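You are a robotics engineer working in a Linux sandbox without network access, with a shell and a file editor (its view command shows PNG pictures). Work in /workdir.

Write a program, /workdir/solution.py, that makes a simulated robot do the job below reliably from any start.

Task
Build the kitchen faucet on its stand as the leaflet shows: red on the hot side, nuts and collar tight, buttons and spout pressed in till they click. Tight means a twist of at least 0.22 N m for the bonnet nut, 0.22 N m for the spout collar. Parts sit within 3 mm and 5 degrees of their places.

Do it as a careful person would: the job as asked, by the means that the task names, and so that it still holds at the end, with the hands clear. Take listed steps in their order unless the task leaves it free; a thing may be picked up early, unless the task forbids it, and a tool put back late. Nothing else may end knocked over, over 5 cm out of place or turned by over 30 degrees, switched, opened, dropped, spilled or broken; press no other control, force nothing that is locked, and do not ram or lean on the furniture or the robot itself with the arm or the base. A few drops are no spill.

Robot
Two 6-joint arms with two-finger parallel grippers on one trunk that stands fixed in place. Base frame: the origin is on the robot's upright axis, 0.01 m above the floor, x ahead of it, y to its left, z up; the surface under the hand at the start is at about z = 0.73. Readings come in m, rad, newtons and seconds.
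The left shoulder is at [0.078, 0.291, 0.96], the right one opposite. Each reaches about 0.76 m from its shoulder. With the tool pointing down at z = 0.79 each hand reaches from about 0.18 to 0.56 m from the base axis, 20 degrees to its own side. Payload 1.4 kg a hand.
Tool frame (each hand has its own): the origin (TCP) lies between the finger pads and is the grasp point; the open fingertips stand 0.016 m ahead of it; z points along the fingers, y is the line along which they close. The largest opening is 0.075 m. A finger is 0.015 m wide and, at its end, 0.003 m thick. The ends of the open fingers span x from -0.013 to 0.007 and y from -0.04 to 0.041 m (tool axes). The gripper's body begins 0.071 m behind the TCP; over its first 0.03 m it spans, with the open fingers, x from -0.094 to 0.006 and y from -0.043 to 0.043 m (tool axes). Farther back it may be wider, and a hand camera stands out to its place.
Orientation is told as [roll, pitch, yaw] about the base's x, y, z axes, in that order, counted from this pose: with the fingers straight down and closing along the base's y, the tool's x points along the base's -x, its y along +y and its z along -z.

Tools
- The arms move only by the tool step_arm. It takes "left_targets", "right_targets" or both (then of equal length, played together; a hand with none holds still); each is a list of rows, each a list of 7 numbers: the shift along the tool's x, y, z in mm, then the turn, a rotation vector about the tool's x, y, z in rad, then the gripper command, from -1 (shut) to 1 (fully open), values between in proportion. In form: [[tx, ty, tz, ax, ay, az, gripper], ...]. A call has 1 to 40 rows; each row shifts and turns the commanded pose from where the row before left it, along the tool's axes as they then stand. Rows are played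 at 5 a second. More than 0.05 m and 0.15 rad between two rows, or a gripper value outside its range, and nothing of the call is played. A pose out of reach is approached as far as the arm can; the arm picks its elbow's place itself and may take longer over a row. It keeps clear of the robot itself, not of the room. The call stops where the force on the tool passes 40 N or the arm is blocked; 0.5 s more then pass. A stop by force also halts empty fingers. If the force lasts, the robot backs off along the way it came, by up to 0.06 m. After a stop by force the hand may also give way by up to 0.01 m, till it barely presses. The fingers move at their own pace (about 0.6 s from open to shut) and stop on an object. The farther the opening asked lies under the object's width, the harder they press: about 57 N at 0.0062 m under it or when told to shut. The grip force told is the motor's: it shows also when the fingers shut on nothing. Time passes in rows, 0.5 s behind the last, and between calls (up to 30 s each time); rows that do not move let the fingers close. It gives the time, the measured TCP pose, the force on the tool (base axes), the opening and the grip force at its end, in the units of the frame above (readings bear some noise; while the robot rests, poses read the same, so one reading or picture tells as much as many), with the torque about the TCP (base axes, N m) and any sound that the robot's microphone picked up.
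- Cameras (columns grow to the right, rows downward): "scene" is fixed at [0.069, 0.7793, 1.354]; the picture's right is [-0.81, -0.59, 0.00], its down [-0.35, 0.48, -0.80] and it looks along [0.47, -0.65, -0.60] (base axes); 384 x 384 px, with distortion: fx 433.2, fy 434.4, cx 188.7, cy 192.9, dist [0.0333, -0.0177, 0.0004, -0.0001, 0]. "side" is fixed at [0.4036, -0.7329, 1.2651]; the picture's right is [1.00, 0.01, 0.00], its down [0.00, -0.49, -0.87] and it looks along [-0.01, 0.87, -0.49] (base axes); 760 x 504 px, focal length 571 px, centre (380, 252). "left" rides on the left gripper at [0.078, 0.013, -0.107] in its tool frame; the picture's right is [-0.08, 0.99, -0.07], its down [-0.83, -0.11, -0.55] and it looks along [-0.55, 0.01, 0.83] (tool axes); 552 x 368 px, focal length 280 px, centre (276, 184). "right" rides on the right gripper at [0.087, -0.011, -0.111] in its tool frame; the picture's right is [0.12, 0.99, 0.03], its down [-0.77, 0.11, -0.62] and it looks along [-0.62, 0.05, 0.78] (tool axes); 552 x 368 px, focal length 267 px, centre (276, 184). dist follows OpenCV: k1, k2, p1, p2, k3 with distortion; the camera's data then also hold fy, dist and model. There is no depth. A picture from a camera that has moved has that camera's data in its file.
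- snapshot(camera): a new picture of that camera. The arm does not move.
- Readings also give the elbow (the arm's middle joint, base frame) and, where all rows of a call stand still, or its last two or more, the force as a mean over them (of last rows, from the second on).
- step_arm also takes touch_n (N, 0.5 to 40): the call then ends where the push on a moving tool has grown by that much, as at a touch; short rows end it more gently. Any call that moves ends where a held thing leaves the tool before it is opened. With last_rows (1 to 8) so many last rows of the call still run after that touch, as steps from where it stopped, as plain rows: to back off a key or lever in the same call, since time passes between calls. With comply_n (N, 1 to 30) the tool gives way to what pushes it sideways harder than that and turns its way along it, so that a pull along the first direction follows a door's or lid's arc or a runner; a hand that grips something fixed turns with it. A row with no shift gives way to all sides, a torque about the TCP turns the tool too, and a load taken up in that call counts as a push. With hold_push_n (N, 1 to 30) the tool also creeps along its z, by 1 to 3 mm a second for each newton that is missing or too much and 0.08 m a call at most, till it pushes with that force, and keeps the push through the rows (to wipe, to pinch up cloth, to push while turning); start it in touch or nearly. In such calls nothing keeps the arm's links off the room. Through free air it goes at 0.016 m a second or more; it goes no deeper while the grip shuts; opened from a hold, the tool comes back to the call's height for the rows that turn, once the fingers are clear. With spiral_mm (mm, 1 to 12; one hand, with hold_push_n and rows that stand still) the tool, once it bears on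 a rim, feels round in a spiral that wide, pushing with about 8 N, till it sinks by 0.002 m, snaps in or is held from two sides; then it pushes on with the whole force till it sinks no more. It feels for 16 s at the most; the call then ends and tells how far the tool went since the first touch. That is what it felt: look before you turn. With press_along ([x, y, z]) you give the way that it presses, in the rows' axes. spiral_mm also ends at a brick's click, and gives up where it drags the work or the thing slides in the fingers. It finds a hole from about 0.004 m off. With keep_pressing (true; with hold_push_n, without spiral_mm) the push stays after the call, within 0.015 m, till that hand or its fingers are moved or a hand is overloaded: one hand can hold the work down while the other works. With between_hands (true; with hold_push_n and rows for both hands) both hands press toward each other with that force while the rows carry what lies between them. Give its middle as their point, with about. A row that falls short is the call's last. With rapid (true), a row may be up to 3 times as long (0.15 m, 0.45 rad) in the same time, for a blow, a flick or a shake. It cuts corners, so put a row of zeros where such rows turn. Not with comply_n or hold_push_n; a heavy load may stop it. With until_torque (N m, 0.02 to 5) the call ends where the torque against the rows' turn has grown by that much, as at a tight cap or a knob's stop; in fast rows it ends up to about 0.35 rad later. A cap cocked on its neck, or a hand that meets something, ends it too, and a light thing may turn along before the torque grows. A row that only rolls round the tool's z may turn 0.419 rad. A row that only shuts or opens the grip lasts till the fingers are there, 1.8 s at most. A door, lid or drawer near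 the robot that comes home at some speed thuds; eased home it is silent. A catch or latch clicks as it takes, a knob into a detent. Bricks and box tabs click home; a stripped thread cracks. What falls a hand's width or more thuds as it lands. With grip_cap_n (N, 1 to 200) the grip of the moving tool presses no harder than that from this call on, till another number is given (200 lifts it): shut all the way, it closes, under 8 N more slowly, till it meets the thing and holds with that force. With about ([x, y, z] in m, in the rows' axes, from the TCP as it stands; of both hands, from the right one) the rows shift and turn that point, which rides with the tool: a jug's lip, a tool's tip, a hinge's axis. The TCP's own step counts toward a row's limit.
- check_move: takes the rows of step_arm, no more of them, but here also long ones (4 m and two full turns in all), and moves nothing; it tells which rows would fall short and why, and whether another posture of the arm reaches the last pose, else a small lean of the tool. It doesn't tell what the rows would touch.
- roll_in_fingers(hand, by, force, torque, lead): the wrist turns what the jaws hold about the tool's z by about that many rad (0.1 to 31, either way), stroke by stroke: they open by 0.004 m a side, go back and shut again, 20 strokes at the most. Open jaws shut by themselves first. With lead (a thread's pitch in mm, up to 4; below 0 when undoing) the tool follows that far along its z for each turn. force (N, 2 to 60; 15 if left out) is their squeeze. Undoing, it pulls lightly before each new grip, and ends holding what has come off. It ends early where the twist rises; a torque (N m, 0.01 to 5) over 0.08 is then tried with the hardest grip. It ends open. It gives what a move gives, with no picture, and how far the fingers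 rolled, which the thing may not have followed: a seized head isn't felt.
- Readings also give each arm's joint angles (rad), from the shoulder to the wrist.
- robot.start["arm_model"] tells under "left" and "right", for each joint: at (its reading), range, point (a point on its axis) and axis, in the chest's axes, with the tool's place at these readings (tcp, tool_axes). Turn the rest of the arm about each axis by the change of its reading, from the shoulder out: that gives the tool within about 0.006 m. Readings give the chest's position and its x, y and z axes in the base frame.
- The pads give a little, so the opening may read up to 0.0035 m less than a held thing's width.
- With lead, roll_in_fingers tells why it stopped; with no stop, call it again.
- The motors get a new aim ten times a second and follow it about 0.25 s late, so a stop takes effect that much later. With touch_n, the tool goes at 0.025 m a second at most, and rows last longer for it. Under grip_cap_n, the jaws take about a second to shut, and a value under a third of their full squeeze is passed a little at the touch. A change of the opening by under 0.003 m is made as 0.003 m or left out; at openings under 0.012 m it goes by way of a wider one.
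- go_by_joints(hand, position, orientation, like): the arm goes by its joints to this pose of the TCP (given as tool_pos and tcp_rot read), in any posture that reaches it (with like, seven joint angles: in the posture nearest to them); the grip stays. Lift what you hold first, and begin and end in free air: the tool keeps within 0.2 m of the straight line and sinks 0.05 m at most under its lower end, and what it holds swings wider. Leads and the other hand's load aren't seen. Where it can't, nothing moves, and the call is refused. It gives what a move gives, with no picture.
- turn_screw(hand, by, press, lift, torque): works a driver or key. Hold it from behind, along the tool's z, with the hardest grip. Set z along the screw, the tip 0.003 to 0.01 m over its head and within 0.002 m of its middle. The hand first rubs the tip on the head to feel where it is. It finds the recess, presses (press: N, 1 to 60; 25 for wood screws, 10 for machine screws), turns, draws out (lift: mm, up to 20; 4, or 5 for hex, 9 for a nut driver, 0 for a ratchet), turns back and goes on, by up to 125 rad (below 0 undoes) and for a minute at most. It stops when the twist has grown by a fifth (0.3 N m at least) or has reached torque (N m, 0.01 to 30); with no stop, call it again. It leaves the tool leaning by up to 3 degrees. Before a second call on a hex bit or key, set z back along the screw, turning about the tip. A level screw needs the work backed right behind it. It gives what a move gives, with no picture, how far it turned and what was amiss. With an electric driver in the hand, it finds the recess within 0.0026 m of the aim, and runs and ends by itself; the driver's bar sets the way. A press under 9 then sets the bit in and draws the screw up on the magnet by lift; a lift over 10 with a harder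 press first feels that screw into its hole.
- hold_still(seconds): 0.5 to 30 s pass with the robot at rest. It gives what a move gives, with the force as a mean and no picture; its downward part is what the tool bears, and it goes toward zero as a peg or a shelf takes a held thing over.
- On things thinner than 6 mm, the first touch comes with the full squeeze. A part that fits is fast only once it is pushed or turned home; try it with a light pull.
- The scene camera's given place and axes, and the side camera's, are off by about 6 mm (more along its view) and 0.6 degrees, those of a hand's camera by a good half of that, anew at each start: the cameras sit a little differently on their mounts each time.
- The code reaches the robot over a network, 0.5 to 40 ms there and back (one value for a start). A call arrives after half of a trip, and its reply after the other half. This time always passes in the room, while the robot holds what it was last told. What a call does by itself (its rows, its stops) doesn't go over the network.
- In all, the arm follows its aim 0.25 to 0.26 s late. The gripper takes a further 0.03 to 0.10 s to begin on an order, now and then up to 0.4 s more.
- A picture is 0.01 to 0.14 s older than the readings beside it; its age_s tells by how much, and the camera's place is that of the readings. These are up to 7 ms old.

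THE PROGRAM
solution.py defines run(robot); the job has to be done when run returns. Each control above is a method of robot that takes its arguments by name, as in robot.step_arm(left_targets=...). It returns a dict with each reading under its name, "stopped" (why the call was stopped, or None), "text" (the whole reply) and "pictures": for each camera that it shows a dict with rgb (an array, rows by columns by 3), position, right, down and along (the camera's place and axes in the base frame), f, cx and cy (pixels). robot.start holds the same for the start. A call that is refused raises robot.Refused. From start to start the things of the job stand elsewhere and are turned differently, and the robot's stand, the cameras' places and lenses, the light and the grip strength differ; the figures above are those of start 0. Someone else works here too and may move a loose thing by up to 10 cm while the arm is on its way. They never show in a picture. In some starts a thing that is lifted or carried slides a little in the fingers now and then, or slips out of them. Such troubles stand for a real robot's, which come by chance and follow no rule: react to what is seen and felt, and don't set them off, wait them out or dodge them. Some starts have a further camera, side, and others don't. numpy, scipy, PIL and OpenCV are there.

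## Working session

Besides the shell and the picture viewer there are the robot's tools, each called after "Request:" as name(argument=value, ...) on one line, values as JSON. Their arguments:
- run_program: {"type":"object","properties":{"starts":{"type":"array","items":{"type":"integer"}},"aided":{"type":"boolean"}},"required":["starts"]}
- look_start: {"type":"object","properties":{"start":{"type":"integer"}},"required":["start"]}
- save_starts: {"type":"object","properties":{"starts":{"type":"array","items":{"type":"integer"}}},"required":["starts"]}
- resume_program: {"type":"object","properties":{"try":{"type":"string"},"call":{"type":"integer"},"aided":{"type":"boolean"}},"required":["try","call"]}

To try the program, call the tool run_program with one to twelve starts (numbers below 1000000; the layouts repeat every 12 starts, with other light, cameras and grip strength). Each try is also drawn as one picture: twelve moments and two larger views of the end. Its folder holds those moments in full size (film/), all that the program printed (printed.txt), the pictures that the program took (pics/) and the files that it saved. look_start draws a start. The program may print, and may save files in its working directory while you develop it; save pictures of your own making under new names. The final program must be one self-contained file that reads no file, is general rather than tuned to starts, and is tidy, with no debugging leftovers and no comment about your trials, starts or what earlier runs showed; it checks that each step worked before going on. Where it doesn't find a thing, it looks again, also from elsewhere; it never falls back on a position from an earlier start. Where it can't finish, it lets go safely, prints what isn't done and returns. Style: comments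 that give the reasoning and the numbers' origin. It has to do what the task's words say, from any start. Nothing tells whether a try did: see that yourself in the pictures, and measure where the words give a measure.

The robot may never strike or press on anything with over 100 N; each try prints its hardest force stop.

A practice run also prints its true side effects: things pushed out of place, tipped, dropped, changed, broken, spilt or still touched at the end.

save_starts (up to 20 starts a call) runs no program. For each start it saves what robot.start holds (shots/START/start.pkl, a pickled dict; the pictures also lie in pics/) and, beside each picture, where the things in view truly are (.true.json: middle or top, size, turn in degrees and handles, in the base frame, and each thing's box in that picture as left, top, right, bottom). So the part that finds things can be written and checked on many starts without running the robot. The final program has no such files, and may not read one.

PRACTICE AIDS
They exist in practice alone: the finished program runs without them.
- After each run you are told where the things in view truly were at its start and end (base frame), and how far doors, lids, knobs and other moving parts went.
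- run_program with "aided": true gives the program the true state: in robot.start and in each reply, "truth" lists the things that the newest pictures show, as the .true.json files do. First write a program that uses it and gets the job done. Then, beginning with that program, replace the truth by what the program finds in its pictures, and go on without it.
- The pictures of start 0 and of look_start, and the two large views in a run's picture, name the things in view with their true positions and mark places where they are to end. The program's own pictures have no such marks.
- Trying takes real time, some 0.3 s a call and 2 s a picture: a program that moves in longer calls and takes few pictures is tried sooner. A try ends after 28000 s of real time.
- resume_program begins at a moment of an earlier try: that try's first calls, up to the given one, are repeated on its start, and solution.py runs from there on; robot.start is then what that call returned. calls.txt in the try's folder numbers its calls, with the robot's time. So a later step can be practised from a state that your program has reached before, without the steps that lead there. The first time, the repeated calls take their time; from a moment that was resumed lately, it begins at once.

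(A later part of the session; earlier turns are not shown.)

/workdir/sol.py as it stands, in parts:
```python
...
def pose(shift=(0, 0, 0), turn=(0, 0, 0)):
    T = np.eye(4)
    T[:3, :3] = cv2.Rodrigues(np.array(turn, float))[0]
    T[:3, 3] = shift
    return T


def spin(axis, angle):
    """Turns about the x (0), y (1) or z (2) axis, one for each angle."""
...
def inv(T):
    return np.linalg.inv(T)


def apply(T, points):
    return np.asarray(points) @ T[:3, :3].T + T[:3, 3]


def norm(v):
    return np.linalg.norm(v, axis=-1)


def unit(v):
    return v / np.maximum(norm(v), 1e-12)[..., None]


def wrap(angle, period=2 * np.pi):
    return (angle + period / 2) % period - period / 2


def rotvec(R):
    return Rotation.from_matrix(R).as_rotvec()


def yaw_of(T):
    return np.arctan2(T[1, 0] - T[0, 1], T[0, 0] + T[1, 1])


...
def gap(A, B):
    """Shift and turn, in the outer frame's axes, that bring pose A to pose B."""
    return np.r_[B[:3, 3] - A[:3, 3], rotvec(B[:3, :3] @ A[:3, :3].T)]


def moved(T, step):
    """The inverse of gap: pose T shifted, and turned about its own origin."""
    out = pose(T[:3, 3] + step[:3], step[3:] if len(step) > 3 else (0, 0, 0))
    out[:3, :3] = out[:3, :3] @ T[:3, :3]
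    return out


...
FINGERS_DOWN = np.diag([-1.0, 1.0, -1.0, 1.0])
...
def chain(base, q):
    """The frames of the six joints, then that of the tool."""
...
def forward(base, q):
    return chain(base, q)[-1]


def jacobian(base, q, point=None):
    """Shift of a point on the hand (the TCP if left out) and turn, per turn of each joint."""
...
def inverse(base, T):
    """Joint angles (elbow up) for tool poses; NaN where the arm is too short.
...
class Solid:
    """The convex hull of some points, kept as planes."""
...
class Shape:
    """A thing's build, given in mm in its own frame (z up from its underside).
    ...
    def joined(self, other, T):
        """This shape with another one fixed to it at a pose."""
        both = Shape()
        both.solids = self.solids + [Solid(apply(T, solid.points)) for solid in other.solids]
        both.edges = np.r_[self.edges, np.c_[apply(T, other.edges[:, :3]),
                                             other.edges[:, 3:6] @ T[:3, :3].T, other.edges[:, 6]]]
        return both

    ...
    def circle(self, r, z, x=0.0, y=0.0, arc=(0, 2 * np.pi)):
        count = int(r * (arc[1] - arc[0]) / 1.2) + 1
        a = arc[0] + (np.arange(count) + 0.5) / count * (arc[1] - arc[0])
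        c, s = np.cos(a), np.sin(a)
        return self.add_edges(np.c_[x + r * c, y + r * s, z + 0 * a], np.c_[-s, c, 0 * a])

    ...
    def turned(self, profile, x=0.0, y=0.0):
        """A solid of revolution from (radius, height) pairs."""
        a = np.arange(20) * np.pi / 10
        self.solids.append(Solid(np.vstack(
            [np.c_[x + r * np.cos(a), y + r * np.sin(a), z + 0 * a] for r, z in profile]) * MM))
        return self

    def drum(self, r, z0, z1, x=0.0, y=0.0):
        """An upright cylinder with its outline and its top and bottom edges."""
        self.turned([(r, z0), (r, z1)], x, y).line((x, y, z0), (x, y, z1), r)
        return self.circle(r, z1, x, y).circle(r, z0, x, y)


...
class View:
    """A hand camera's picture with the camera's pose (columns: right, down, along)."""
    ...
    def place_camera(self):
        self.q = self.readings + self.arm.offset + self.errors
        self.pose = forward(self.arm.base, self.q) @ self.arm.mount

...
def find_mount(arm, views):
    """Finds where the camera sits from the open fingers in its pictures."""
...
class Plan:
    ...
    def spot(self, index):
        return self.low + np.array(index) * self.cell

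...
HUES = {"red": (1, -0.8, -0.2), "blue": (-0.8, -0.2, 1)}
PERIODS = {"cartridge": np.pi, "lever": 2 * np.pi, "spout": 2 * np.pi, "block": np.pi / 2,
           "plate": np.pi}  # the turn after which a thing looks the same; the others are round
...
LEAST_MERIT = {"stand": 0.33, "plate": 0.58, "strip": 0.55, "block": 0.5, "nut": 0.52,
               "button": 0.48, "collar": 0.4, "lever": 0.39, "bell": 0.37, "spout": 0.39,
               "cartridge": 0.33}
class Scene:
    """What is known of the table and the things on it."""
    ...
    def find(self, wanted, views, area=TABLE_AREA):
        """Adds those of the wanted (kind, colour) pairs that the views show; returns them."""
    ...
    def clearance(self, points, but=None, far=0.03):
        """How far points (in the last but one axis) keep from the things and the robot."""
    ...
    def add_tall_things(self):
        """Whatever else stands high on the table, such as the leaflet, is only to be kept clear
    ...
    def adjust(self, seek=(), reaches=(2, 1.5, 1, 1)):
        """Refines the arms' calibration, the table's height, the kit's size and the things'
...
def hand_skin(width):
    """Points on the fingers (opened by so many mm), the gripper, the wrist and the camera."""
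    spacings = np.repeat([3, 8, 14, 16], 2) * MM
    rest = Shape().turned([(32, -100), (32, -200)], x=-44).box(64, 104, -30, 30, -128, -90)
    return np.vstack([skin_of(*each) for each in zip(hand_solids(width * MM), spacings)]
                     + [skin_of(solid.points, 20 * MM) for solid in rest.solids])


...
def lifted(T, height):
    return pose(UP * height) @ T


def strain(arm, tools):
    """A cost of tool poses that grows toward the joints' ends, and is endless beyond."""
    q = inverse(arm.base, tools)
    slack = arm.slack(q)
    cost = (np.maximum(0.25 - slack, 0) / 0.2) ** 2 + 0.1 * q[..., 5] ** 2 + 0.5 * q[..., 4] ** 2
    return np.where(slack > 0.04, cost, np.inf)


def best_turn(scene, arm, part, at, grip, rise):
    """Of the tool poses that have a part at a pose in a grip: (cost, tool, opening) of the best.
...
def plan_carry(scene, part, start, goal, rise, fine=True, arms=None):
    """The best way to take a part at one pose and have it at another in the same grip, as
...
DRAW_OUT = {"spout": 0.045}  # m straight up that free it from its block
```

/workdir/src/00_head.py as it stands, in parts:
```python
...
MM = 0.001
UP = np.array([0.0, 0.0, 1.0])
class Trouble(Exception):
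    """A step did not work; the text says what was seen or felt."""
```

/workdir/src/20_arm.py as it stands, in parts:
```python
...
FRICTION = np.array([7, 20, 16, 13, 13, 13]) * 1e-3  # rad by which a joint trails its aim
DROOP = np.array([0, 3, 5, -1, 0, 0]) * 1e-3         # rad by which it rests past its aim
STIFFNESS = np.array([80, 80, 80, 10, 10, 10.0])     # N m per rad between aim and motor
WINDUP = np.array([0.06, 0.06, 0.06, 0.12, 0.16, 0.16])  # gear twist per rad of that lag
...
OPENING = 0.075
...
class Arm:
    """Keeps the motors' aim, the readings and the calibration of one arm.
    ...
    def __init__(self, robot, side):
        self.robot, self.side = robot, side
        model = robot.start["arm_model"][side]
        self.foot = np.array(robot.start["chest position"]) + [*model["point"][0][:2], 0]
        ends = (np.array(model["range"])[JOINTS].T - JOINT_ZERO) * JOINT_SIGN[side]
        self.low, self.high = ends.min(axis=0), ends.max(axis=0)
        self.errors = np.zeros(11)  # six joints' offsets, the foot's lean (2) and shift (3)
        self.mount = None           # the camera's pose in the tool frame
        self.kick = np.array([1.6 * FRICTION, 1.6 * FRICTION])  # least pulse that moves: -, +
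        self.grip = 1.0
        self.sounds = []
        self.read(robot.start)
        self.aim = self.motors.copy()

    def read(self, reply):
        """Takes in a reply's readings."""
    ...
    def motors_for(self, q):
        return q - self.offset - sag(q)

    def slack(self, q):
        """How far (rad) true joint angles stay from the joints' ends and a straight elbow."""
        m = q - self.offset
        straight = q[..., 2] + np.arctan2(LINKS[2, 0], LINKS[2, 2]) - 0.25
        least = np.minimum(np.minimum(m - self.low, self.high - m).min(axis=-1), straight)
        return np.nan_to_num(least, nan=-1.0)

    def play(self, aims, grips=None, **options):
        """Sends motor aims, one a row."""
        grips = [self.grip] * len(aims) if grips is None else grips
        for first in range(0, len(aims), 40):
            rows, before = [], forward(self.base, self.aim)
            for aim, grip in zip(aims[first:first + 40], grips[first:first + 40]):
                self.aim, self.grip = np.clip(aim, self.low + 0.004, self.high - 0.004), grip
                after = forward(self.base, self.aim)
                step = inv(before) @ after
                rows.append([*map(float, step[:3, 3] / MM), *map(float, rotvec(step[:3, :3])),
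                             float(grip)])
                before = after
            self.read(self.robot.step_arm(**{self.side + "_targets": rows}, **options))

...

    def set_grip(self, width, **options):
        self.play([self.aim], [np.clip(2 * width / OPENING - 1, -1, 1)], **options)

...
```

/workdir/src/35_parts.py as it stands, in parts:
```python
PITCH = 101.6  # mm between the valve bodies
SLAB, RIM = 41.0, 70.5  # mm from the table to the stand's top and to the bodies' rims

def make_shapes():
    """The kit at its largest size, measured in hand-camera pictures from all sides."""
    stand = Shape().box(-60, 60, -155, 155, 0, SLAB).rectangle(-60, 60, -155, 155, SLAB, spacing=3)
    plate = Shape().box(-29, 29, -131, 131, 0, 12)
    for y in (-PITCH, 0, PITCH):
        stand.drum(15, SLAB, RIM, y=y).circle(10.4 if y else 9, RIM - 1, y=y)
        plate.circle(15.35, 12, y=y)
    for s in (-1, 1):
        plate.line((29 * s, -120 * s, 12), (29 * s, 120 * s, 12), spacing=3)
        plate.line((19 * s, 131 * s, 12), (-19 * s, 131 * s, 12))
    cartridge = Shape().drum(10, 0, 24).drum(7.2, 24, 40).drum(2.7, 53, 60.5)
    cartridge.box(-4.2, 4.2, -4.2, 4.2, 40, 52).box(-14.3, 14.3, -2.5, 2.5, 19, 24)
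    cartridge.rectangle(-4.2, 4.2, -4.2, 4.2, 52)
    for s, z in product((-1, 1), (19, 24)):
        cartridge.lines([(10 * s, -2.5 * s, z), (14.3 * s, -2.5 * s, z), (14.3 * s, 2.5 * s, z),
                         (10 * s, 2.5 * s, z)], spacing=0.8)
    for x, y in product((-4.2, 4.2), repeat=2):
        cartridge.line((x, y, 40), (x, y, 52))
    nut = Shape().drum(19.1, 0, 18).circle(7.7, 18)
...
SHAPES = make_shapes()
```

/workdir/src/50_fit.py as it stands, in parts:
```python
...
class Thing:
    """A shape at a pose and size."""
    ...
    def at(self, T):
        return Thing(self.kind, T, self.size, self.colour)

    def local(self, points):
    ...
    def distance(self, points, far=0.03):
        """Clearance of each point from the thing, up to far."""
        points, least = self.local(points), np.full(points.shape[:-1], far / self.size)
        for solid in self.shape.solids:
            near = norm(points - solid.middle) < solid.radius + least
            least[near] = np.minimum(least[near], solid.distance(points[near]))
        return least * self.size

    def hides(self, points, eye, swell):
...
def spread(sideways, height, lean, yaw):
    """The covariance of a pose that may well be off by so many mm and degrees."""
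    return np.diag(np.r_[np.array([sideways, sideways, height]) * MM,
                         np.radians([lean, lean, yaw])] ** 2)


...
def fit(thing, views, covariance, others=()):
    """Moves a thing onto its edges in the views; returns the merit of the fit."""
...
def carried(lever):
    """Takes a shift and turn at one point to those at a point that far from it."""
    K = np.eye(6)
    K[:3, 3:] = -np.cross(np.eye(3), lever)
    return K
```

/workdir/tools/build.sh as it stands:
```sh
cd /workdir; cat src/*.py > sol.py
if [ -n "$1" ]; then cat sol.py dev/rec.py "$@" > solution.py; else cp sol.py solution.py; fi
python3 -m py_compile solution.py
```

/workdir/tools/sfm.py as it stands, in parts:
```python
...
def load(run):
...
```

```bash
cd /workdir && python3 - <<'E'
import re
s=open('src/20_arm.py').read()
i=s.index("    def play(self");j=s.index("    def set_grip")
new='''    def play(self, aims, **options):
        """Sends motor aims, one a row; more rows where a step would be too long for one."""
        aims = self.spaced(np.clip(aims, self.low + 0.004, self.high - 0.004))
        for first in range(0, len(aims), 40):
            T = forward(self.base, np.array([self.aim, *aims[first:first + 40]]))
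            steps = inv(T[:-1]) @ T[1:]
            rows = np.c_[steps[:, :3, 3] / MM, rotvec(steps[:, :3, :3]), [self.grip] * len(steps)]
            reply = self.robot.step_arm(**{self.side + "_targets": rows.tolist()}, **options)
            self.read(reply)
            self.aim = aims[first + len(rows) - 1]
            self.clicks += "click" in reply["text"]
            if reply["stopped"] or "out of reach" in reply["text"]:
                self.aim = self.motors.copy()  # the robot has dropped its command
                raise Trouble(reply["stopped"] or f"the {self.side} arm fell short")

    def spaced(self, aims):
        out = [self.aim]
        for aim in aims:
            count = 1
            while self.rows(np.linspace(out[-1], aim, count + 1)).max() > 1:
                count += 1
            out += list(np.linspace(out[-1], aim, count + 1)[1:])
        return out[1:]

    def rows(self, path):
        """The length of each step in rows, which may have 0.05 m and 0.15 rad."""
        T = forward(self.base, path)
        steps = inv(T[:-1]) @ T[1:]
        return np.max([norm(steps[:, :3, 3]) / 0.048, norm(rotvec(steps[:, :3, :3])) / 0.145,
                       np.abs(np.diff(path, axis=0)).max(axis=1) / 0.2], axis=0)

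    def effort(self, q, force, point=None):
        """By how much the aims must lead for the hand to give a force (and torque) at a point."""
        return jacobian(self.base, q, point)[:len(force)].T @ force / STIFFNESS

    def rest(self, motors):
        """The aim that leaves the joints in the middle of their friction."""
        if not self.load:
            return motors - DROOP
        q, (weight, middle) = motors + self.offset, WEIGHTS[self.load.kind]
        point = apply(forward(self.base, q) @ self.hold, np.array(middle) * MM)
        return motors - DROOP + self.effort(q, UP * weight * self.load.size ** 3, point)

    def follow(self, *legs, pace=1.0, lead=0.0):
        """Runs through legs of true joint angles, easing in and out of each, since the arm
        overshoots at a sudden stop. Each aim leads by its joint's friction, and by lead."""
        path = [self.motors]
        for leg in legs:
            leg = np.array([path[-1]] + [self.motors_for(q) for q in leg])
            length = np.r_[0, np.cumsum(self.rows(leg))]
            t = np.linspace(0, 1, int(1.6 * length[-1] / pace) + 5)[1:]
            at = length[-1] * t ** 2 * (6 - 8 * t + 3 * t ** 2)
            path += list(np.column_stack([np.interp(at, length, joint) for joint in leg.T]))
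        way, aims = np.zeros(6), []
        for before, motors in zip(path, path[1:]):
            way = np.clip(way + (motors - before) / 0.002, -1, 1)
            aims.append(self.rest(motors) + FRICTION * way + lead)
        self.play(aims + aims[-1:] * 2 + [self.rest(path[-1]) + lead])

    def line(self, goal):
        """True joint angles along the straight way from here to a tool pose."""
        here = self.tool
        way = gap(here, goal)
        path = inverse(self.base, np.array([moved(here, way * t) for t in np.arange(1, 9) / 8]))
        if self.slack(path).min() < -0.02:
            raise Trouble(f"the {self.side} arm does not reach that far")
        return path

    def nudge(self, change):
        """Moves joints by a few mrad. A steady aim would stick and then jump; short pulses
        past the breakaway let a joint creep up to its goal."""
        goal = self.rest(self.motors + change)
        self.play([goal + BREAKAWAY * np.sign(change), goal] * 3)

    def relax(self):
        self.play([self.rest(self.motors)])

'''
s=s[:i]+new+'''    def set_grip(self, width, wait=True):
        self.grip = float(np.clip(2 * width / OPENING - 1, -1, 1))
        if wait:
            self.play([self.aim])

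    def look(self):
        picture = self.robot.snapshot(camera=self.side)["pictures"][self.side]
        return View(picture, self)

'''
s=s.replace('''        self.kick = np.array([1.6 * FRICTION, 1.6 * FRICTION])  # least pulse that moves: -, +
        self.grip = 1.0
        self.sounds = []
''','''        self.load = self.hold = None  # the thing in the fingers, and its pose in the tool frame
        self.grip, self.clicks = 1.0, 0
        self.parking = np.array([0.9 if side == "left" else -0.9, 0, 0, -0.15, 0, 0])
''')
s=s.replace('''STIFFNESS =''','''BREAKAWAY = FRICTION * [1.5, 1.8, 1.3, 1.5, 1.5, 1.5]  # rad of lead that starts it in one row
STIFFNESS =''')
open('src/20_arm.py','w').write(s)
s=open('src/50_fit.py').read()
s=s.replace('''        return Thing(self.kind, T, self.size, self.colour)
''','''        twin = copy(self)
        twin.pose = T
        return twin
''')
open('src/50_fit.py','w').write(s)
s=open('src/35_parts.py').read()
s=s.replace('''        stand.drum(15, SLAB, RIM, y=y).circle(10.4 if y else 9, RIM - 1, y=y)
''','''        stand.turned([(15, SLAB), (15, RIM - 1.2)], y=y).line((0, y, SLAB), (0, y, RIM), 15)
        stand.circle(15, RIM, y=y).circle(15, SLAB, y=y).circle(10.4 if y else 9, RIM - 1, y=y)
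''')
s+='''# Each part's weight (N) and where it acts (mm).
WEIGHTS = {"plate": (1.5, (0, 0, 6)), "cartridge": (0.3, (0, 0, 20)), "nut": (0.3, (0, 0, 9)),
           "collar": (0.4, (0, 0, 12)), "bell": (0.4, (0, 0, 18)), "lever": (0.5, (12, 0, 8)),
           "button": (0.0, (0, 0, 5)), "spout": (2.0, (-35, 0, 105))}

'''
open('src/35_parts.py','w').write(s.replace("make_shapes()\n\n# Each","make_shapes()\n# Each"))
E
cat > src/75_move.py <<'E'

# ---------------------------------------------------------------------------------------------
# Moving through free air, and looking
# ---------------------------------------------------------------------------------------------

FOREARM = np.array(list(product(np.linspace(0, 275, 7), (-35, 35), (0, 90)))) * MM
BERTH = 0.028  # m that a travelling arm keeps from things, since it trails and cuts corners


def thinned(points, spacing):
    return points[np.unique((points / spacing).round(), axis=0, return_index=True)[1]]


def room_along(scene, arm, path):
    """The clearance of the arm and its load at each posture."""
    hand = thinned(hand_skin(round(max(arm.width, (arm.grip + 1) * OPENING / 2) / MM)), 0.015)
    if arm.load:
        hand = np.r_[hand, apply(arm.hold, thinned(arm.load.shape.skin, 0.01) * arm.load.size)]
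    frames = chain(arm.base, path)
    points = np.concatenate([skin @ F[:, :3, :3].transpose(0, 2, 1) + F[:, None, :3, 3]
                             for F, skin in ((frames[2], FOREARM), (frames[6], hand))], axis=1)
    return np.minimum(scene.clearance(points), points[..., 2].min(axis=1) - scene.table)


def raised(arm, q, height):
    """A posture with the hand that much higher: straight up as far as the arm can, and on
    from there with the shoulder."""
    heights = np.linspace(height, 0, 9)
    above = inverse(arm.base, np.array([lifted(forward(arm.base, q), h) for h in heights]))
    k = np.argmax(np.r_[arm.slack(above[:-1]) > 0.04, True])
    return above[k] + np.eye(6)[1] * (height - heights[k]) / jacobian(arm.base, above[k])[2, 1]


def travel(scene, arm, goal):
    """Goes to a posture by the shortest way that keeps clear, rising or drawing in on it."""
    for other in scene.arms:
        if other is not arm and goal is not arm.parking and norm(other.q - other.parking) > 0.2:
            travel(scene, other, other.parking)
    ends = arm.q, goal
    stops = []
    for q in ends:
        drawn_in = np.r_[q[0], arm.parking[1:4], q[4:]]
        stops += [q] + [raised(arm, q, h) for h in (0.03, 0.07, 0.12, 0.2)] + [drawn_in]
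        stops += [(stops[-3] + drawn_in) / 2, drawn_in - [0, 0.1, 0.45, -0.4, 0, 0]]
    last = len(stops) // 2

    @cache
    def leg(a, b):
        count = int(3 * arm.rows(np.linspace(stops[a], stops[b], 4)).sum()) + 2
        return np.linspace(stops[a], stops[b], count)[1:] if a != b else np.zeros((0, 6))

    @cache
    def spare(a, b):
        """Close to its ends a way need only gain clearance."""
        if a == b:
            return 0.0
        tips = forward(arm.base, leg(a, b))[:, :3, 3]
        need = np.min([room - 2 * MM + 0.15 * np.maximum(norm(tips - tip) - 0.04, 0)
                       for room, tip in zip(end_rooms, end_tips)], axis=0)
        return min((room_along(scene, arm, leg(a, b)) - np.minimum(need, BERTH)).min(),
                   arm.slack(leg(a, b)).min(), 0.0)

    end_rooms = room_along(scene, arm, np.array(ends))
    end_tips = forward(arm.base, np.array(ends))[:, :3, 3]
    ways = [((0, a), (a, b), (b, last)) for a in range(last) for b in range(last, len(stops))]
    ways.sort(key=lambda way: sum(len(leg(a, b)) + 6 * (a != b) for a, b in way))
    for short in (0, 4 * MM, 10 * MM):
        for way in ways:
            if all(spare(*way[k]) >= -short for k in (0, 2, 1)):
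                dbg('   travel', arm.side, way, short, end_rooms)
                return arm.follow(*[leg(a, b) for a, b in way if a != b])
    raise Trouble(f"there is no clear way for the {arm.side} arm")


def viewpoints(scene, spot, count, distance=0.22):
    """(arm, posture) pairs from which empty hands see a spot, from different sides."""
    found = []
    sides, slopes, rolls, stretches = (v.ravel() for v in np.meshgrid(
        np.arange(12) * np.pi / 6, np.radians([15, 30, 45]), np.arange(16) * np.pi / 8, (1, 1.4)))
    # The spot is put 13 degrees above the picture's middle, away from the fingers.
    cameras = spin(2, sides) @ spin(1, slopes + np.pi) @ spin(2, rolls)
    cameras[:, :3, 3] = spot - cameras[:, :3, 2] * distance * stretches[:, None]
    eyes, cameras = cameras[:, :3, 3], cameras @ spin(0, -0.23)
    hidden = {tuple(eye): any(t.hides(spot[None], eye, 5 * MM)[0] for t in scene.things
                              if t.distance(spot[None])[0] > 8 * MM)
              for eye in np.unique(eyes, axis=0)}
    arms = [arm for arm in scene.arms if not arm.load]
    postures = np.array([inverse(arm.base, cameras @ inv(arm.mount)) for arm in arms])
    costs = np.array([strain(arm, cameras @ inv(arm.mount)) for arm in arms]) \
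        + 2 * stretches + 4 * (slopes - 0.45) ** 2 + [5 * hidden[tuple(eye)] for eye in eyes]
    while len(found) < count and np.isfinite(costs.min()):
        a, k = np.unravel_index(costs.argmin(), costs.shape)
        costs[a, k] = np.inf
        if room_along(scene, arms[a], postures[a, k:k + 1])[0] > BERTH:
            found.append((arms[a], postures[a, k]))
            costs += 6 * np.exp(-(norm(unit(eyes - spot) - unit(eyes[k] - spot)) / 0.4) ** 2)
            costs[a] -= 0.5
    return sorted(found, key=lambda each: (each[0].side, each[1][5]))


def look_at(scene, spot, count=4, distance=0.22):
    views = []
    for arm, posture in viewpoints(scene, spot, count, distance):
        travel(scene, arm, posture)
        if arm.width > 0.02:
            arm.set_grip(4 * MM)
        views.append(arm.look())
    return views


# Tool poses for the first sweep, as (reach, height, tilt, yaw, roll): above all that stands on
# the table, and as unlike each other as can be, which is what calibration needs.
SWEEP = [(0.29, 0.96, -0.15, 0.0, 0.2), (0.43, 1.0, 0.3, 1.3, 0.0), (0.33, 0.98, 0.25, -0.3, -0.25),
         (0.43, 1.0, 0.2, -1.3, 0.1), (0.29, 0.96, -0.1, 0.5, -0.1), (0.45, 1.0, 0.3, 0.0, 0.15)]


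def sweep(arms):
    """Each hand in turn takes pictures all over its side of the table."""
    def go(arm, q):
        arm.follow(np.linspace(arm.q, q, 12)[1:])

    views = []
    go(arms[0], arms[0].parking)
    for arm in arms[::-1]:
        own = []
        for k, bearing in enumerate(np.linspace(-0.75, 1.7, 15) * np.sign(arm.parking[0])):
            reach, height, tilt, yaw, roll = SWEEP[k % len(SWEEP)]
            arm.set_grip(OPENING if k < 3 else 4 * MM, wait=False)  # shut fingers hide less
            go(arm, inverse(arm.base, pose(arm.foot * [1, 1, 0], UP * bearing)
                            @ pose([reach, 0, height], [0, -tilt, 0]) @ spin(0, roll)
                            @ spin(2, yaw) @ FINGERS_DOWN))
            own.append(arm.look())
        go(arm, arm.parking)
        find_mount(arm, own[:3])
        views += own
    for view in views:
        view.place_camera()
    return views

E
cat > src/80_hand.py <<'E'

# ---------------------------------------------------------------------------------------------
# Taking parts and fitting them
# ---------------------------------------------------------------------------------------------

def steering(arm, point, miss, joints, rows):
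    """The change of some joints that takes some rows of a miss (shift, turn) at a point away."""
    scale = np.array([1, 1, 1, 0.1, 0.1, 0.1])[rows]
    J = jacobian(arm.base, arm.q, point)[np.ix_(rows, joints)] * scale[:, None]
    change = np.zeros(6)
    change[joints] = np.linalg.solve(J.T @ J + 0.01 ** 2 * np.eye(len(joints)),
                                     J.T @ (miss[rows] * scale))
    return change


def settle(arm, goal, within=1.5 * MM, tries=3):
    """Corrects by the readings until the tool is at a pose."""
    for _ in range(tries):
        miss = gap(arm.tool, goal)
        if norm(miss[:3]) < within and norm(miss[3:]) < 0.012:
            break
        change = inverse(arm.base, goal) - arm.q
        arm.nudge(np.where(np.abs(change) > [0.002, 0.002, 0.005, 0.003, 0.003, 0.003], change, 0))


def slipping(tool, part, shift, turn):
    """The covariance of a held part's pose: between the pads it can only slide and swivel
    (by so many mm and degrees), or roll about its own axis."""
    x, y, z = tool[:3, :3].T
    modes = np.array([np.r_[x * shift * MM, 0, 0, 0], np.r_[z * shift * MM, 0, 0, 0],
                      carried(part.place - tool[:3, 3]) @ np.r_[0, 0, 0, y * np.radians(turn)],
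                      np.r_[0, 0, 0, part.pose[:3, 2] * np.radians(1 + turn)]])
    return modes.T @ modes + spread(0.4, 0.4, 0.3, 0.3)


def sight_loose(scene, arm, part, doubt):
    """Looks at a part on the table and puts it where it is seen."""
    view, seen = arm.look(), part.at(pose(part.place, UP * yaw_of(part.pose)))
    others = [thing for thing in scene.things if thing is not part]
    merit = fit(seen, [view], spread(doubt, 1.2, 0.2, doubt), others)
    dbg('  loose', part, f'{merit:.2f}', gap(part.pose, seen.pose) * 1000); note(view, seen)
    if merit < 0.75 * LEAST_MERIT[part.kind]:
        raise Trouble(f"the {part} is not where it was")
    part.pose = seen.pose


def sight_held(arm, view):
    """Finds the held part in a view, where it was in the fingers or where it has slid to."""
    part = arm.load
    part.pose = view.tool @ arm.hold
    slid = part.at(part.pose)
    merit = fit(part, [view], slipping(view.tool, part, 0.7, 0.4))
    merit_slid = fit(slid, [view], slipping(view.tool, slid, 3, 4))
    if merit_slid > merit + 0.06:
        dbg('  SLID', f'{merit:.2f} {merit_slid:.2f}', gap(part.pose, slid.pose) * 1000)
        merit, part.pose, arm.hold = merit_slid, slid.pose, inv(view.tool) @ slid.pose
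    return merit


def take(scene, arm, part, grip):
    """Picks a part up from the table."""
    rise = DRAW_OUT.get(part.kind, 0.02)
    tool, opening = best_turn(scene, arm, part, part.pose, grip, rise)[1:]
    planned = inv(tool) @ part.pose
    arm.set_grip(opening, wait=False)
    travel(scene, arm, raised(arm, inverse(arm.base, tool), 0.045))
    sight_loose(scene, arm, part, 4)
    arm.follow(arm.line(lifted(part.pose @ inv(planned), 0.02)))
    settle(arm, lifted(part.pose @ inv(planned), 0.02), 2.5 * MM)
    arm.follow(arm.line(lifted(part.pose @ inv(planned), 2 * MM)))
    for _ in range(4):
        sight_loose(scene, arm, part, 2)
        miss = gap(arm.tool, part.pose @ inv(planned))
        dbg('  pick miss', miss * 1000)
        if norm(miss[:2]) < 1.5 * MM and abs(miss[2]) < 1.2 * MM and norm(miss[3:]) < 0.025:
            break
        settle(arm, part.pose @ inv(planned), 1 * MM)
    hold = inv(arm.tool) @ part.pose
    arm.set_grip(0)
    dbg('  width', arm.width, grip.width)
    if not -5 * MM < arm.width - grip.width < 2 * MM:
        raise Trouble(f"the fingers shut to {arm.width / MM:.0f} mm on the {part}")
    # The pads centre the part and set it square to themselves.
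    arm.load, arm.hold = part, moved(planned, gap(planned, hold) * [1, 0, 1, 0, 1, 0])
    scene.things.remove(part)
    arm.follow(arm.line(lifted(arm.tool, rise)), pace=0.3)
    view = arm.look()
    part.pose = view.tool @ arm.hold
    merit = fit(part, [view], slipping(view.tool, part, 1.2, 0.7))
    dbg('  held', f'{merit:.2f}', gap(arm.hold, inv(view.tool) @ part.pose) * 1000); note(view, part)
    arm.hold = inv(view.tool) @ part.pose


def let_go(scene, arm, rise=0.04):
    """Opens the fingers and draws them up and away."""
    arm.load = None
    arm.relax()
    arm.set_grip(arm.width + 0.02)
    arm.follow(np.array([raised(arm, arm.q, h) for h in np.linspace(0, rise, 5)[1:]]), pace=0.5)


class Fitting:
    """Brings the held part to its seat on the stand, by sight: one picture shows both."""

    def __init__(self, scene, arm, seat):
        self.scene, self.arm, self.seat = scene, arm, seat
        self.part, self.stand = arm.load, scene.stand.at(scene.stand.pose)
        self.mm = MM * scene.size

    def goal(self, height):
        """The part's pose so many mm above its seat, in the nearest of its equal turns."""
        T = self.stand.pose @ self.seat @ pose(UP * height * self.mm)
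        turn, period = yaw_of(inv(T) @ self.part.pose), PERIODS.get(self.part.kind)
        return T @ spin(2, turn - wrap(turn, period) if period else turn)

    @property
    def height(self):
        return (inv(self.goal(0)) @ self.part.pose)[2, 3] / self.mm

    def look(self):
        view = self.arm.look()
        merit = sight_held(self.arm, view)
        self.stand.pose = self.scene.stand.pose
        stand_merit = fit(self.stand, [view], spread(2, 1.5, 0.2, 0.2), [self.part])
        self.hold = inv(view.tool) @ self.part.pose
        dbg(f'  look {merit:.2f} {stand_merit:.2f} h {self.height:.1f} miss', gap(self.part.pose, self.goal(self.height))[[0, 1, 3, 4, 5]] * 1000, 'stand', gap(self.scene.stand.pose, self.stand.pose) * 1000, 'hold', gap(self.arm.hold, self.hold)[:3] * 1000); note(view, self.part, self.stand)

    def move(self, height, **options):
        self.arm.follow(self.arm.line(self.goal(height) @ inv(self.hold)), **options)

    def level(self, height):
        """Holds the part upright near a height, with all joints."""
        for _ in range(4):
            miss = gap(self.part.pose, self.goal(height))
            if norm(miss[:3]) < 3 * MM and norm(miss[3:]) < 0.02:
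                break
            if norm(miss[:3]) > 6 * MM or norm(miss[3:]) > 0.04:
                self.move(height, pace=0.4)
            settle(self.arm, self.goal(height) @ inv(self.hold))
            self.look()

    def aim(self, mouth, within=0.35 * MM):
        """Sets the wrist so that the shoulder alone would lower the part onto the mouth."""
        arm, keyed = self.arm, self.part.kind in PERIODS
        joints, rows = ([1, 3, 4, 5], [0, 1, 2, 5]) if keyed else ([1, 3, 4], [0, 1, 2])
        for _ in range(8):
            change = steering(arm, self.part.place, gap(self.part.pose, self.goal(mouth)),
                              joints, rows)
            levers = norm(jacobian(arm.base, arm.q, self.part.place)[:3].T)
            levers[5] = max(levers[5], 0.1 if self.part.kind == "plate" else 0.02)
            drop, change[1] = change[1], change[1] - 3 * MM / levers[1]
            needed = np.abs(change) * levers > np.r_[1, 2 * MM, 1, [within] * 3]
            dbg('   aim', change * levers * 1000)
            if not needed.any():
                break
            arm.nudge(change * needed)
            self.look()
        return drop

    def dip(self, drop, depth=5 * MM):
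        arm = self.arm
        shoulder = np.eye(6)[1]
        turn = drop - depth / jacobian(arm.base, arm.q, self.part.place)[2, 1]
        start = arm.rest(arm.motors)
        arm.play([start + shoulder * (t * turn + lead) for t in np.linspace(0.2, 1, 5)
                  for lead in (BREAKAWAY[1], FRICTION[1] / 2)])
        self.look()

E
cat > dev/rec.py <<'E'

# ---- development only
import pickle, time, traceback, base64, zlib
np.set_printoptions(precision=1,suppress=True,linewidth=200)
LOG=[];_T0=time.time();_F=[];STATES={}
def dbg(*a):
    if not _F: _F.append(open('dbg.txt','w'))
    print(f'[{len(LOG)-1}]',*a,file=_F[0],flush=True)
def note(view,*things):
    LOG[view.call][3].setdefault('things',[]).extend((t.kind,t.pose.copy(),t.size,t.colour,list(getattr(t.shape,'added',[]))) for t in things)
class Rec:
    def __init__(s,r): s._r=r;s.start=r.start;s.Refused=r.Refused;s._add('start',{},r.start)
    def _add(s,n,kw,r):
        d=dict(r);d['pictures']={c:{**p,'rgb':cv2.imencode('.png',p['rgb'])[1].tobytes()} for c,p in r.get('pictures',{}).items()}
        LOG.append([n,kw,d,{}])
        ex=[l for l in r['text'].split('\n') if not l.startswith(('time','left_','right_','chest','left joints','right joints','taken','stops so far'))]
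        if ex: dbg('   >>',n,ex)
    def __getattr__(s,n):
        def f(**kw):
            r=getattr(s._r,n)(**kw);s._add(n,kw,r);return r
        return f
_look=Arm.look;_play=Arm.play
def _look2(self,*a,**k):
    v=_look(self,*a,**k);LOG[-1][3].update(side=self.side,q=v.q.copy(),errors=self.errors.copy(),mount=self.mount.copy(),width=v.width,aim=self.aim.copy(),motors=self.motors.copy(),pose=v.pose.copy());v.call=len(LOG)-1;return v
def _play2(self,aims,**k):
    m=self.motors.copy()
    try: _play(self,aims,**k)
    finally: LOG[-1][3].update(side=self.side,before=m,aims=np.array(aims),after=self.motors.copy(),load=self.load and self.load.kind,by=traceback.extract_stack()[-2].name)
Arm.look=_look2;Arm.play=_play2
def truth(name):
    for e in LOG[::-1]:
        if e[0]=='snapshot': return [(t['centre'],t['foot_top_z'][0],t['yaw'],t['tilt']) for t in e[2].get('truth') or [] if name in t['name']]
def keep(scene,**more):
    "state for a resumed try"
    tt=lambda t:(t.kind,t.pose,t.size,t.colour,list(getattr(t.shape,'added',[])))
    STATES[len(LOG)-1]=pickle.dumps(dict(arms=[{**{k:getattr(a,k) for k in('errors','mount','hold','grip','aim')},'load':a.load and tt(a.load)} for a in scene.arms],things=[tt(t) for t in scene.things],fixtures=[f.points for f in scene.fixtures],plain={k:v for k,v in vars(scene).items() if np.isscalar(v)},more=more))
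    dbg('STATE',more)
def mkthing(k,P,size,c,added):
    t=Thing(k,P,size,c)
    for kk,T in added:t.shape=t.shape.joined(SHAPES[kk],T)
    return t
_joined=Shape.joined
def _joined2(self,o,T):
    b=_joined(self,o,T);b.added=list(getattr(self,'added',[]))+[([k for k in SHAPES if SHAPES[k] is o][0],T)];return b
Shape.joined=_joined2
def restore(robot,blob):
    d=pickle.loads(blob);arms=[Arm(robot,h) for h in('left','right')]
    for a,s in zip(arms,d['arms']):
        vars(a).update(s);a.load=a.load and mkthing(*a.load)
    S=Scene.__new__(Scene);vars(S).update(d['plain']);S.arms=arms;S.views=[];S.things=[mkthing(*t) for t in d['things']];S.stand=S.things[0];S.fixtures=[Solid(p) for p in d['fixtures']]
    return S,d['more']
def run(robot):
    try: main(Rec(robot))
    except Exception: dbg(traceback.format_exc());print(traceback.format_exc()[-300:])
    finally: pickle.dump(LOG,open('log.pkl','wb'));pickle.dump(STATES,open('states.pkl','wb'))
E
cat > dev/m3.py <<'E'
def survey(robot):
    arms=[Arm(robot,'left'),Arm(robot,'right')]
    V=sweep(arms);S=Scene(arms,V)
    S.stand,=S.find([('stand',None)],V);S.adjust(seek=(4,2))
    S.find([(k,None) for k in('plate','strip','block')],V);S.adjust()
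    S.find([(k,None) for k in('nut','nut','bell','bell','lever','lever','collar','spout')]+[(k,c) for k in('cartridge','button') for c in HUES],V);S.adjust();S.add_tall_things()
    dbg([str(t) for t in S.things],S.size,S.table,S.stand.place*1000)
    return S
def main(robot):
    S=survey(robot);keep(S)
    for kind,colour,y,seat,mouth in(('plate',None,0,41,29.5),('cartridge','red',1,46.5,24),('cartridge','blue',-1,46.5,24),('collar',None,0,55,15.5)):
        part=[t for t in S.things if (t.kind,t.colour)==(kind,colour)][0]
        T=pose(np.array([0,y*PITCH,seat])*MM*S.size);rise=(mouth+15)*MM
        c,arm,grip=plan_carry(S,part,part.pose,S.stand.pose@T,rise);dbg('PART',part,c,arm.side,np.degrees(grip.tilt))
        take(S,arm,part,grip)
        tool=best_turn(S,arm,part,S.stand.pose@T,grip,rise)[1]
        travel(S,arm,inverse(arm.base,lifted(tool@inv(grip.tool)@inv(arm.hold),rise)))
        keep(S,seat=T,mouth=mouth)
        F=Fitting(S,arm,T);F.look();F.level(mouth+4)
        for k in range(4):
            F.dip(F.aim(mouth));dbg('DIP',F.height-mouth,truth(kind))
            if F.height<mouth-2:break
        F.move(-3,pace=.2);F.look();dbg('DOWN',F.height,truth(kind),arm.force)
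        arm.relax();keep(S,seat=T,mouth=mouth)
        let_go(S,arm);S.stand.shape=S.stand.shape.joined(part.shape,pose(T[:3,3]/S.size));arm.look();dbg(truth(kind))
E
sed -i "s/dbg('STATE',more)/dbg('STATE')/" dev/rec.py
tools/build.sh dev/m3.py
```

```text
(no output)
```

Request:
run_program(starts=[0,5], aided=true)

```text
start 0: the program ran to its end; ended at 300 s after 170 calls; force stops 0; side effects: fct cartridge hot is still touched; picture: runs/009_start0/film.png
truly, at the start (base frame, m): deck plate middle [0.591, 0.14, 0.748], turned -79.0 degrees; hot cartridge middle [0.318, 0.411, 0.761], turned 73.0 degrees; trim bell middle [0.548, -0.078, 0.747], turned -118.0 degrees; faucet lever middle [0.342, 0.079, 0.738], turned 149.0 degrees; cold cartridge middle [0.525, 0.473, 0.761], turned -48.0 degrees; trim bell middle [0.397, -0.263, 0.747], turned 13.0 degrees; faucet lever middle [0.37, -0.053, 0.738], turned 108.0 degrees; bonnet nut middle [0.229, 0.372, 0.739], turned -168.0 degrees; hot button middle [0.532, 0.294, 0.736], turned -15.0 degrees; bonnet nut middle [0.386, 0.131, 0.739], turned -21.0 degrees; cold button middle [0.486, 0.432, 0.736], turned -110.0 degrees; spout collar middle [0.408, 0.36, 0.743], turned -81.0 degrees; gooseneck spout middle [0.637, -0.205, 0.821], turned -173.0 degrees
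truly, at the end (base frame, m): deck plate middle [0.491, 0.143, 0.796], turned 97.0 degrees; hot cartridge middle [0.317, 0.411, 0.761], turned 77.0 degrees; trim bell middle [0.548, -0.078, 0.747], turned -118.0 degrees; faucet lever middle [0.342, 0.079, 0.738], turned 149.0 degrees; cold cartridge middle [0.525, 0.473, 0.761], turned -48.0 degrees; trim bell middle [0.397, -0.263, 0.747], turned 13.0 degrees; faucet lever middle [0.37, -0.053, 0.738], turned 108.0 degrees; bonnet nut middle [0.229, 0.372, 0.739], turned -168.0 degrees; hot button middle [0.532, 0.294, 0.736], turned -15.0 degrees; bonnet nut middle [0.386, 0.131, 0.739], turned -21.0 degrees; cold button middle [0.486, 0.432, 0.736], turned -110.0 degrees; spout collar middle [0.408, 0.36, 0.743], turned -81.0 degrees; gooseneck spout middle [0.637, -0.205, 0.821], turned -173.0 degrees
  ~~~~^^^^^^^^^^^^
  File "solution.py", line 1626, in main
    take(S,arm,part,grip)
    ~~~~^^^^^^^^^^^^^^^^^
  File "solution.py", line 1470, in take
    raise Trouble(f"the fingers shut to {arm.width / MM:.0f} mm on the {part}")
<run_path>.Trouble: the fingers shut to 18 mm on the red cartridge

start 5: the program ran to its end; ended at 334 s after 189 calls; force stops 0; side effects: fct cartridge hot is still touched; picture: runs/009_start5/film.png
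truly, at the start (base frame, m): deck plate middle [0.585, 0.202, 0.748], turned -88.0 degrees; hot cartridge middle [0.334, 0.574, 0.76], turned -163.0 degrees; trim bell middle [0.348, 0.175, 0.746], turned 37.0 degrees; faucet lever middle [0.428, -0.22, 0.738], turned -53.0 degrees; cold cartridge middle [0.398, 0.418, 0.76], turned 41.0 degrees; trim bell middle [0.206, 0.402, 0.746], turned 113.0 degrees; faucet lever middle [0.62, 0.006, 0.738], turned -154.0 degrees; bonnet nut middle [0.267, 0.275, 0.739], turned 157.0 degrees; hot button middle [0.301, 0.469, 0.736], turned 69.0 degrees; bonnet nut middle [0.569, 0.621, 0.739], turned -117.0 degrees; cold button middle [0.574, 0.392, 0.736], turned 157.0 degrees; spout collar middle [0.374, -0.045, 0.743], turned 125.0 degrees; gooseneck spout middle [0.614, -0.142, 0.819], turned -172.0 degrees
truly, at the end (base frame, m): deck plate middle [0.448, 0.205, 0.777], turned 98.0 degrees; hot cartridge middle [0.332, 0.575, 0.76], turned -161.0 degrees; trim bell middle [0.348, 0.175, 0.746], turned 37.0 degrees; faucet lever middle [0.428, -0.22, 0.738], turned -53.0 degrees; cold cartridge middle [0.398, 0.418, 0.76], turned 41.0 degrees; trim bell middle [0.206, 0.402, 0.746], turned 113.0 degrees; faucet lever middle [0.62, 0.006, 0.738], turned -154.0 degrees; bonnet nut middle [0.267, 0.275, 0.739], turned 157.0 degrees; hot button middle [0.301, 0.469, 0.736], turned 69.0 degrees; bonnet nut middle [0.569, 0.621, 0.739], turned -117.0 degrees; cold button middle [0.574, 0.392, 0.736], turned 157.0 degrees; spout collar middle [0.374, -0.045, 0.743], turned 125.0 degrees; gooseneck spout middle [0.614, -0.142, 0.819], turned -172.0 degrees; empty faucet carton middle [0.707, 0.728, 0.767], turned -31.0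 degrees
  ~~~~^^^^^^^^^^^^
  File "solution.py", line 1626, in main
    take(S,arm,part,grip)
    ~~~~^^^^^^^^^^^^^^^^^
  File "solution.py", line 1470, in take
    raise Trouble(f"the fingers shut to {arm.width / MM:.0f} mm on the {part}")
<run_path>.Trouble: the fingers shut to 18 mm on the red cartridge
```

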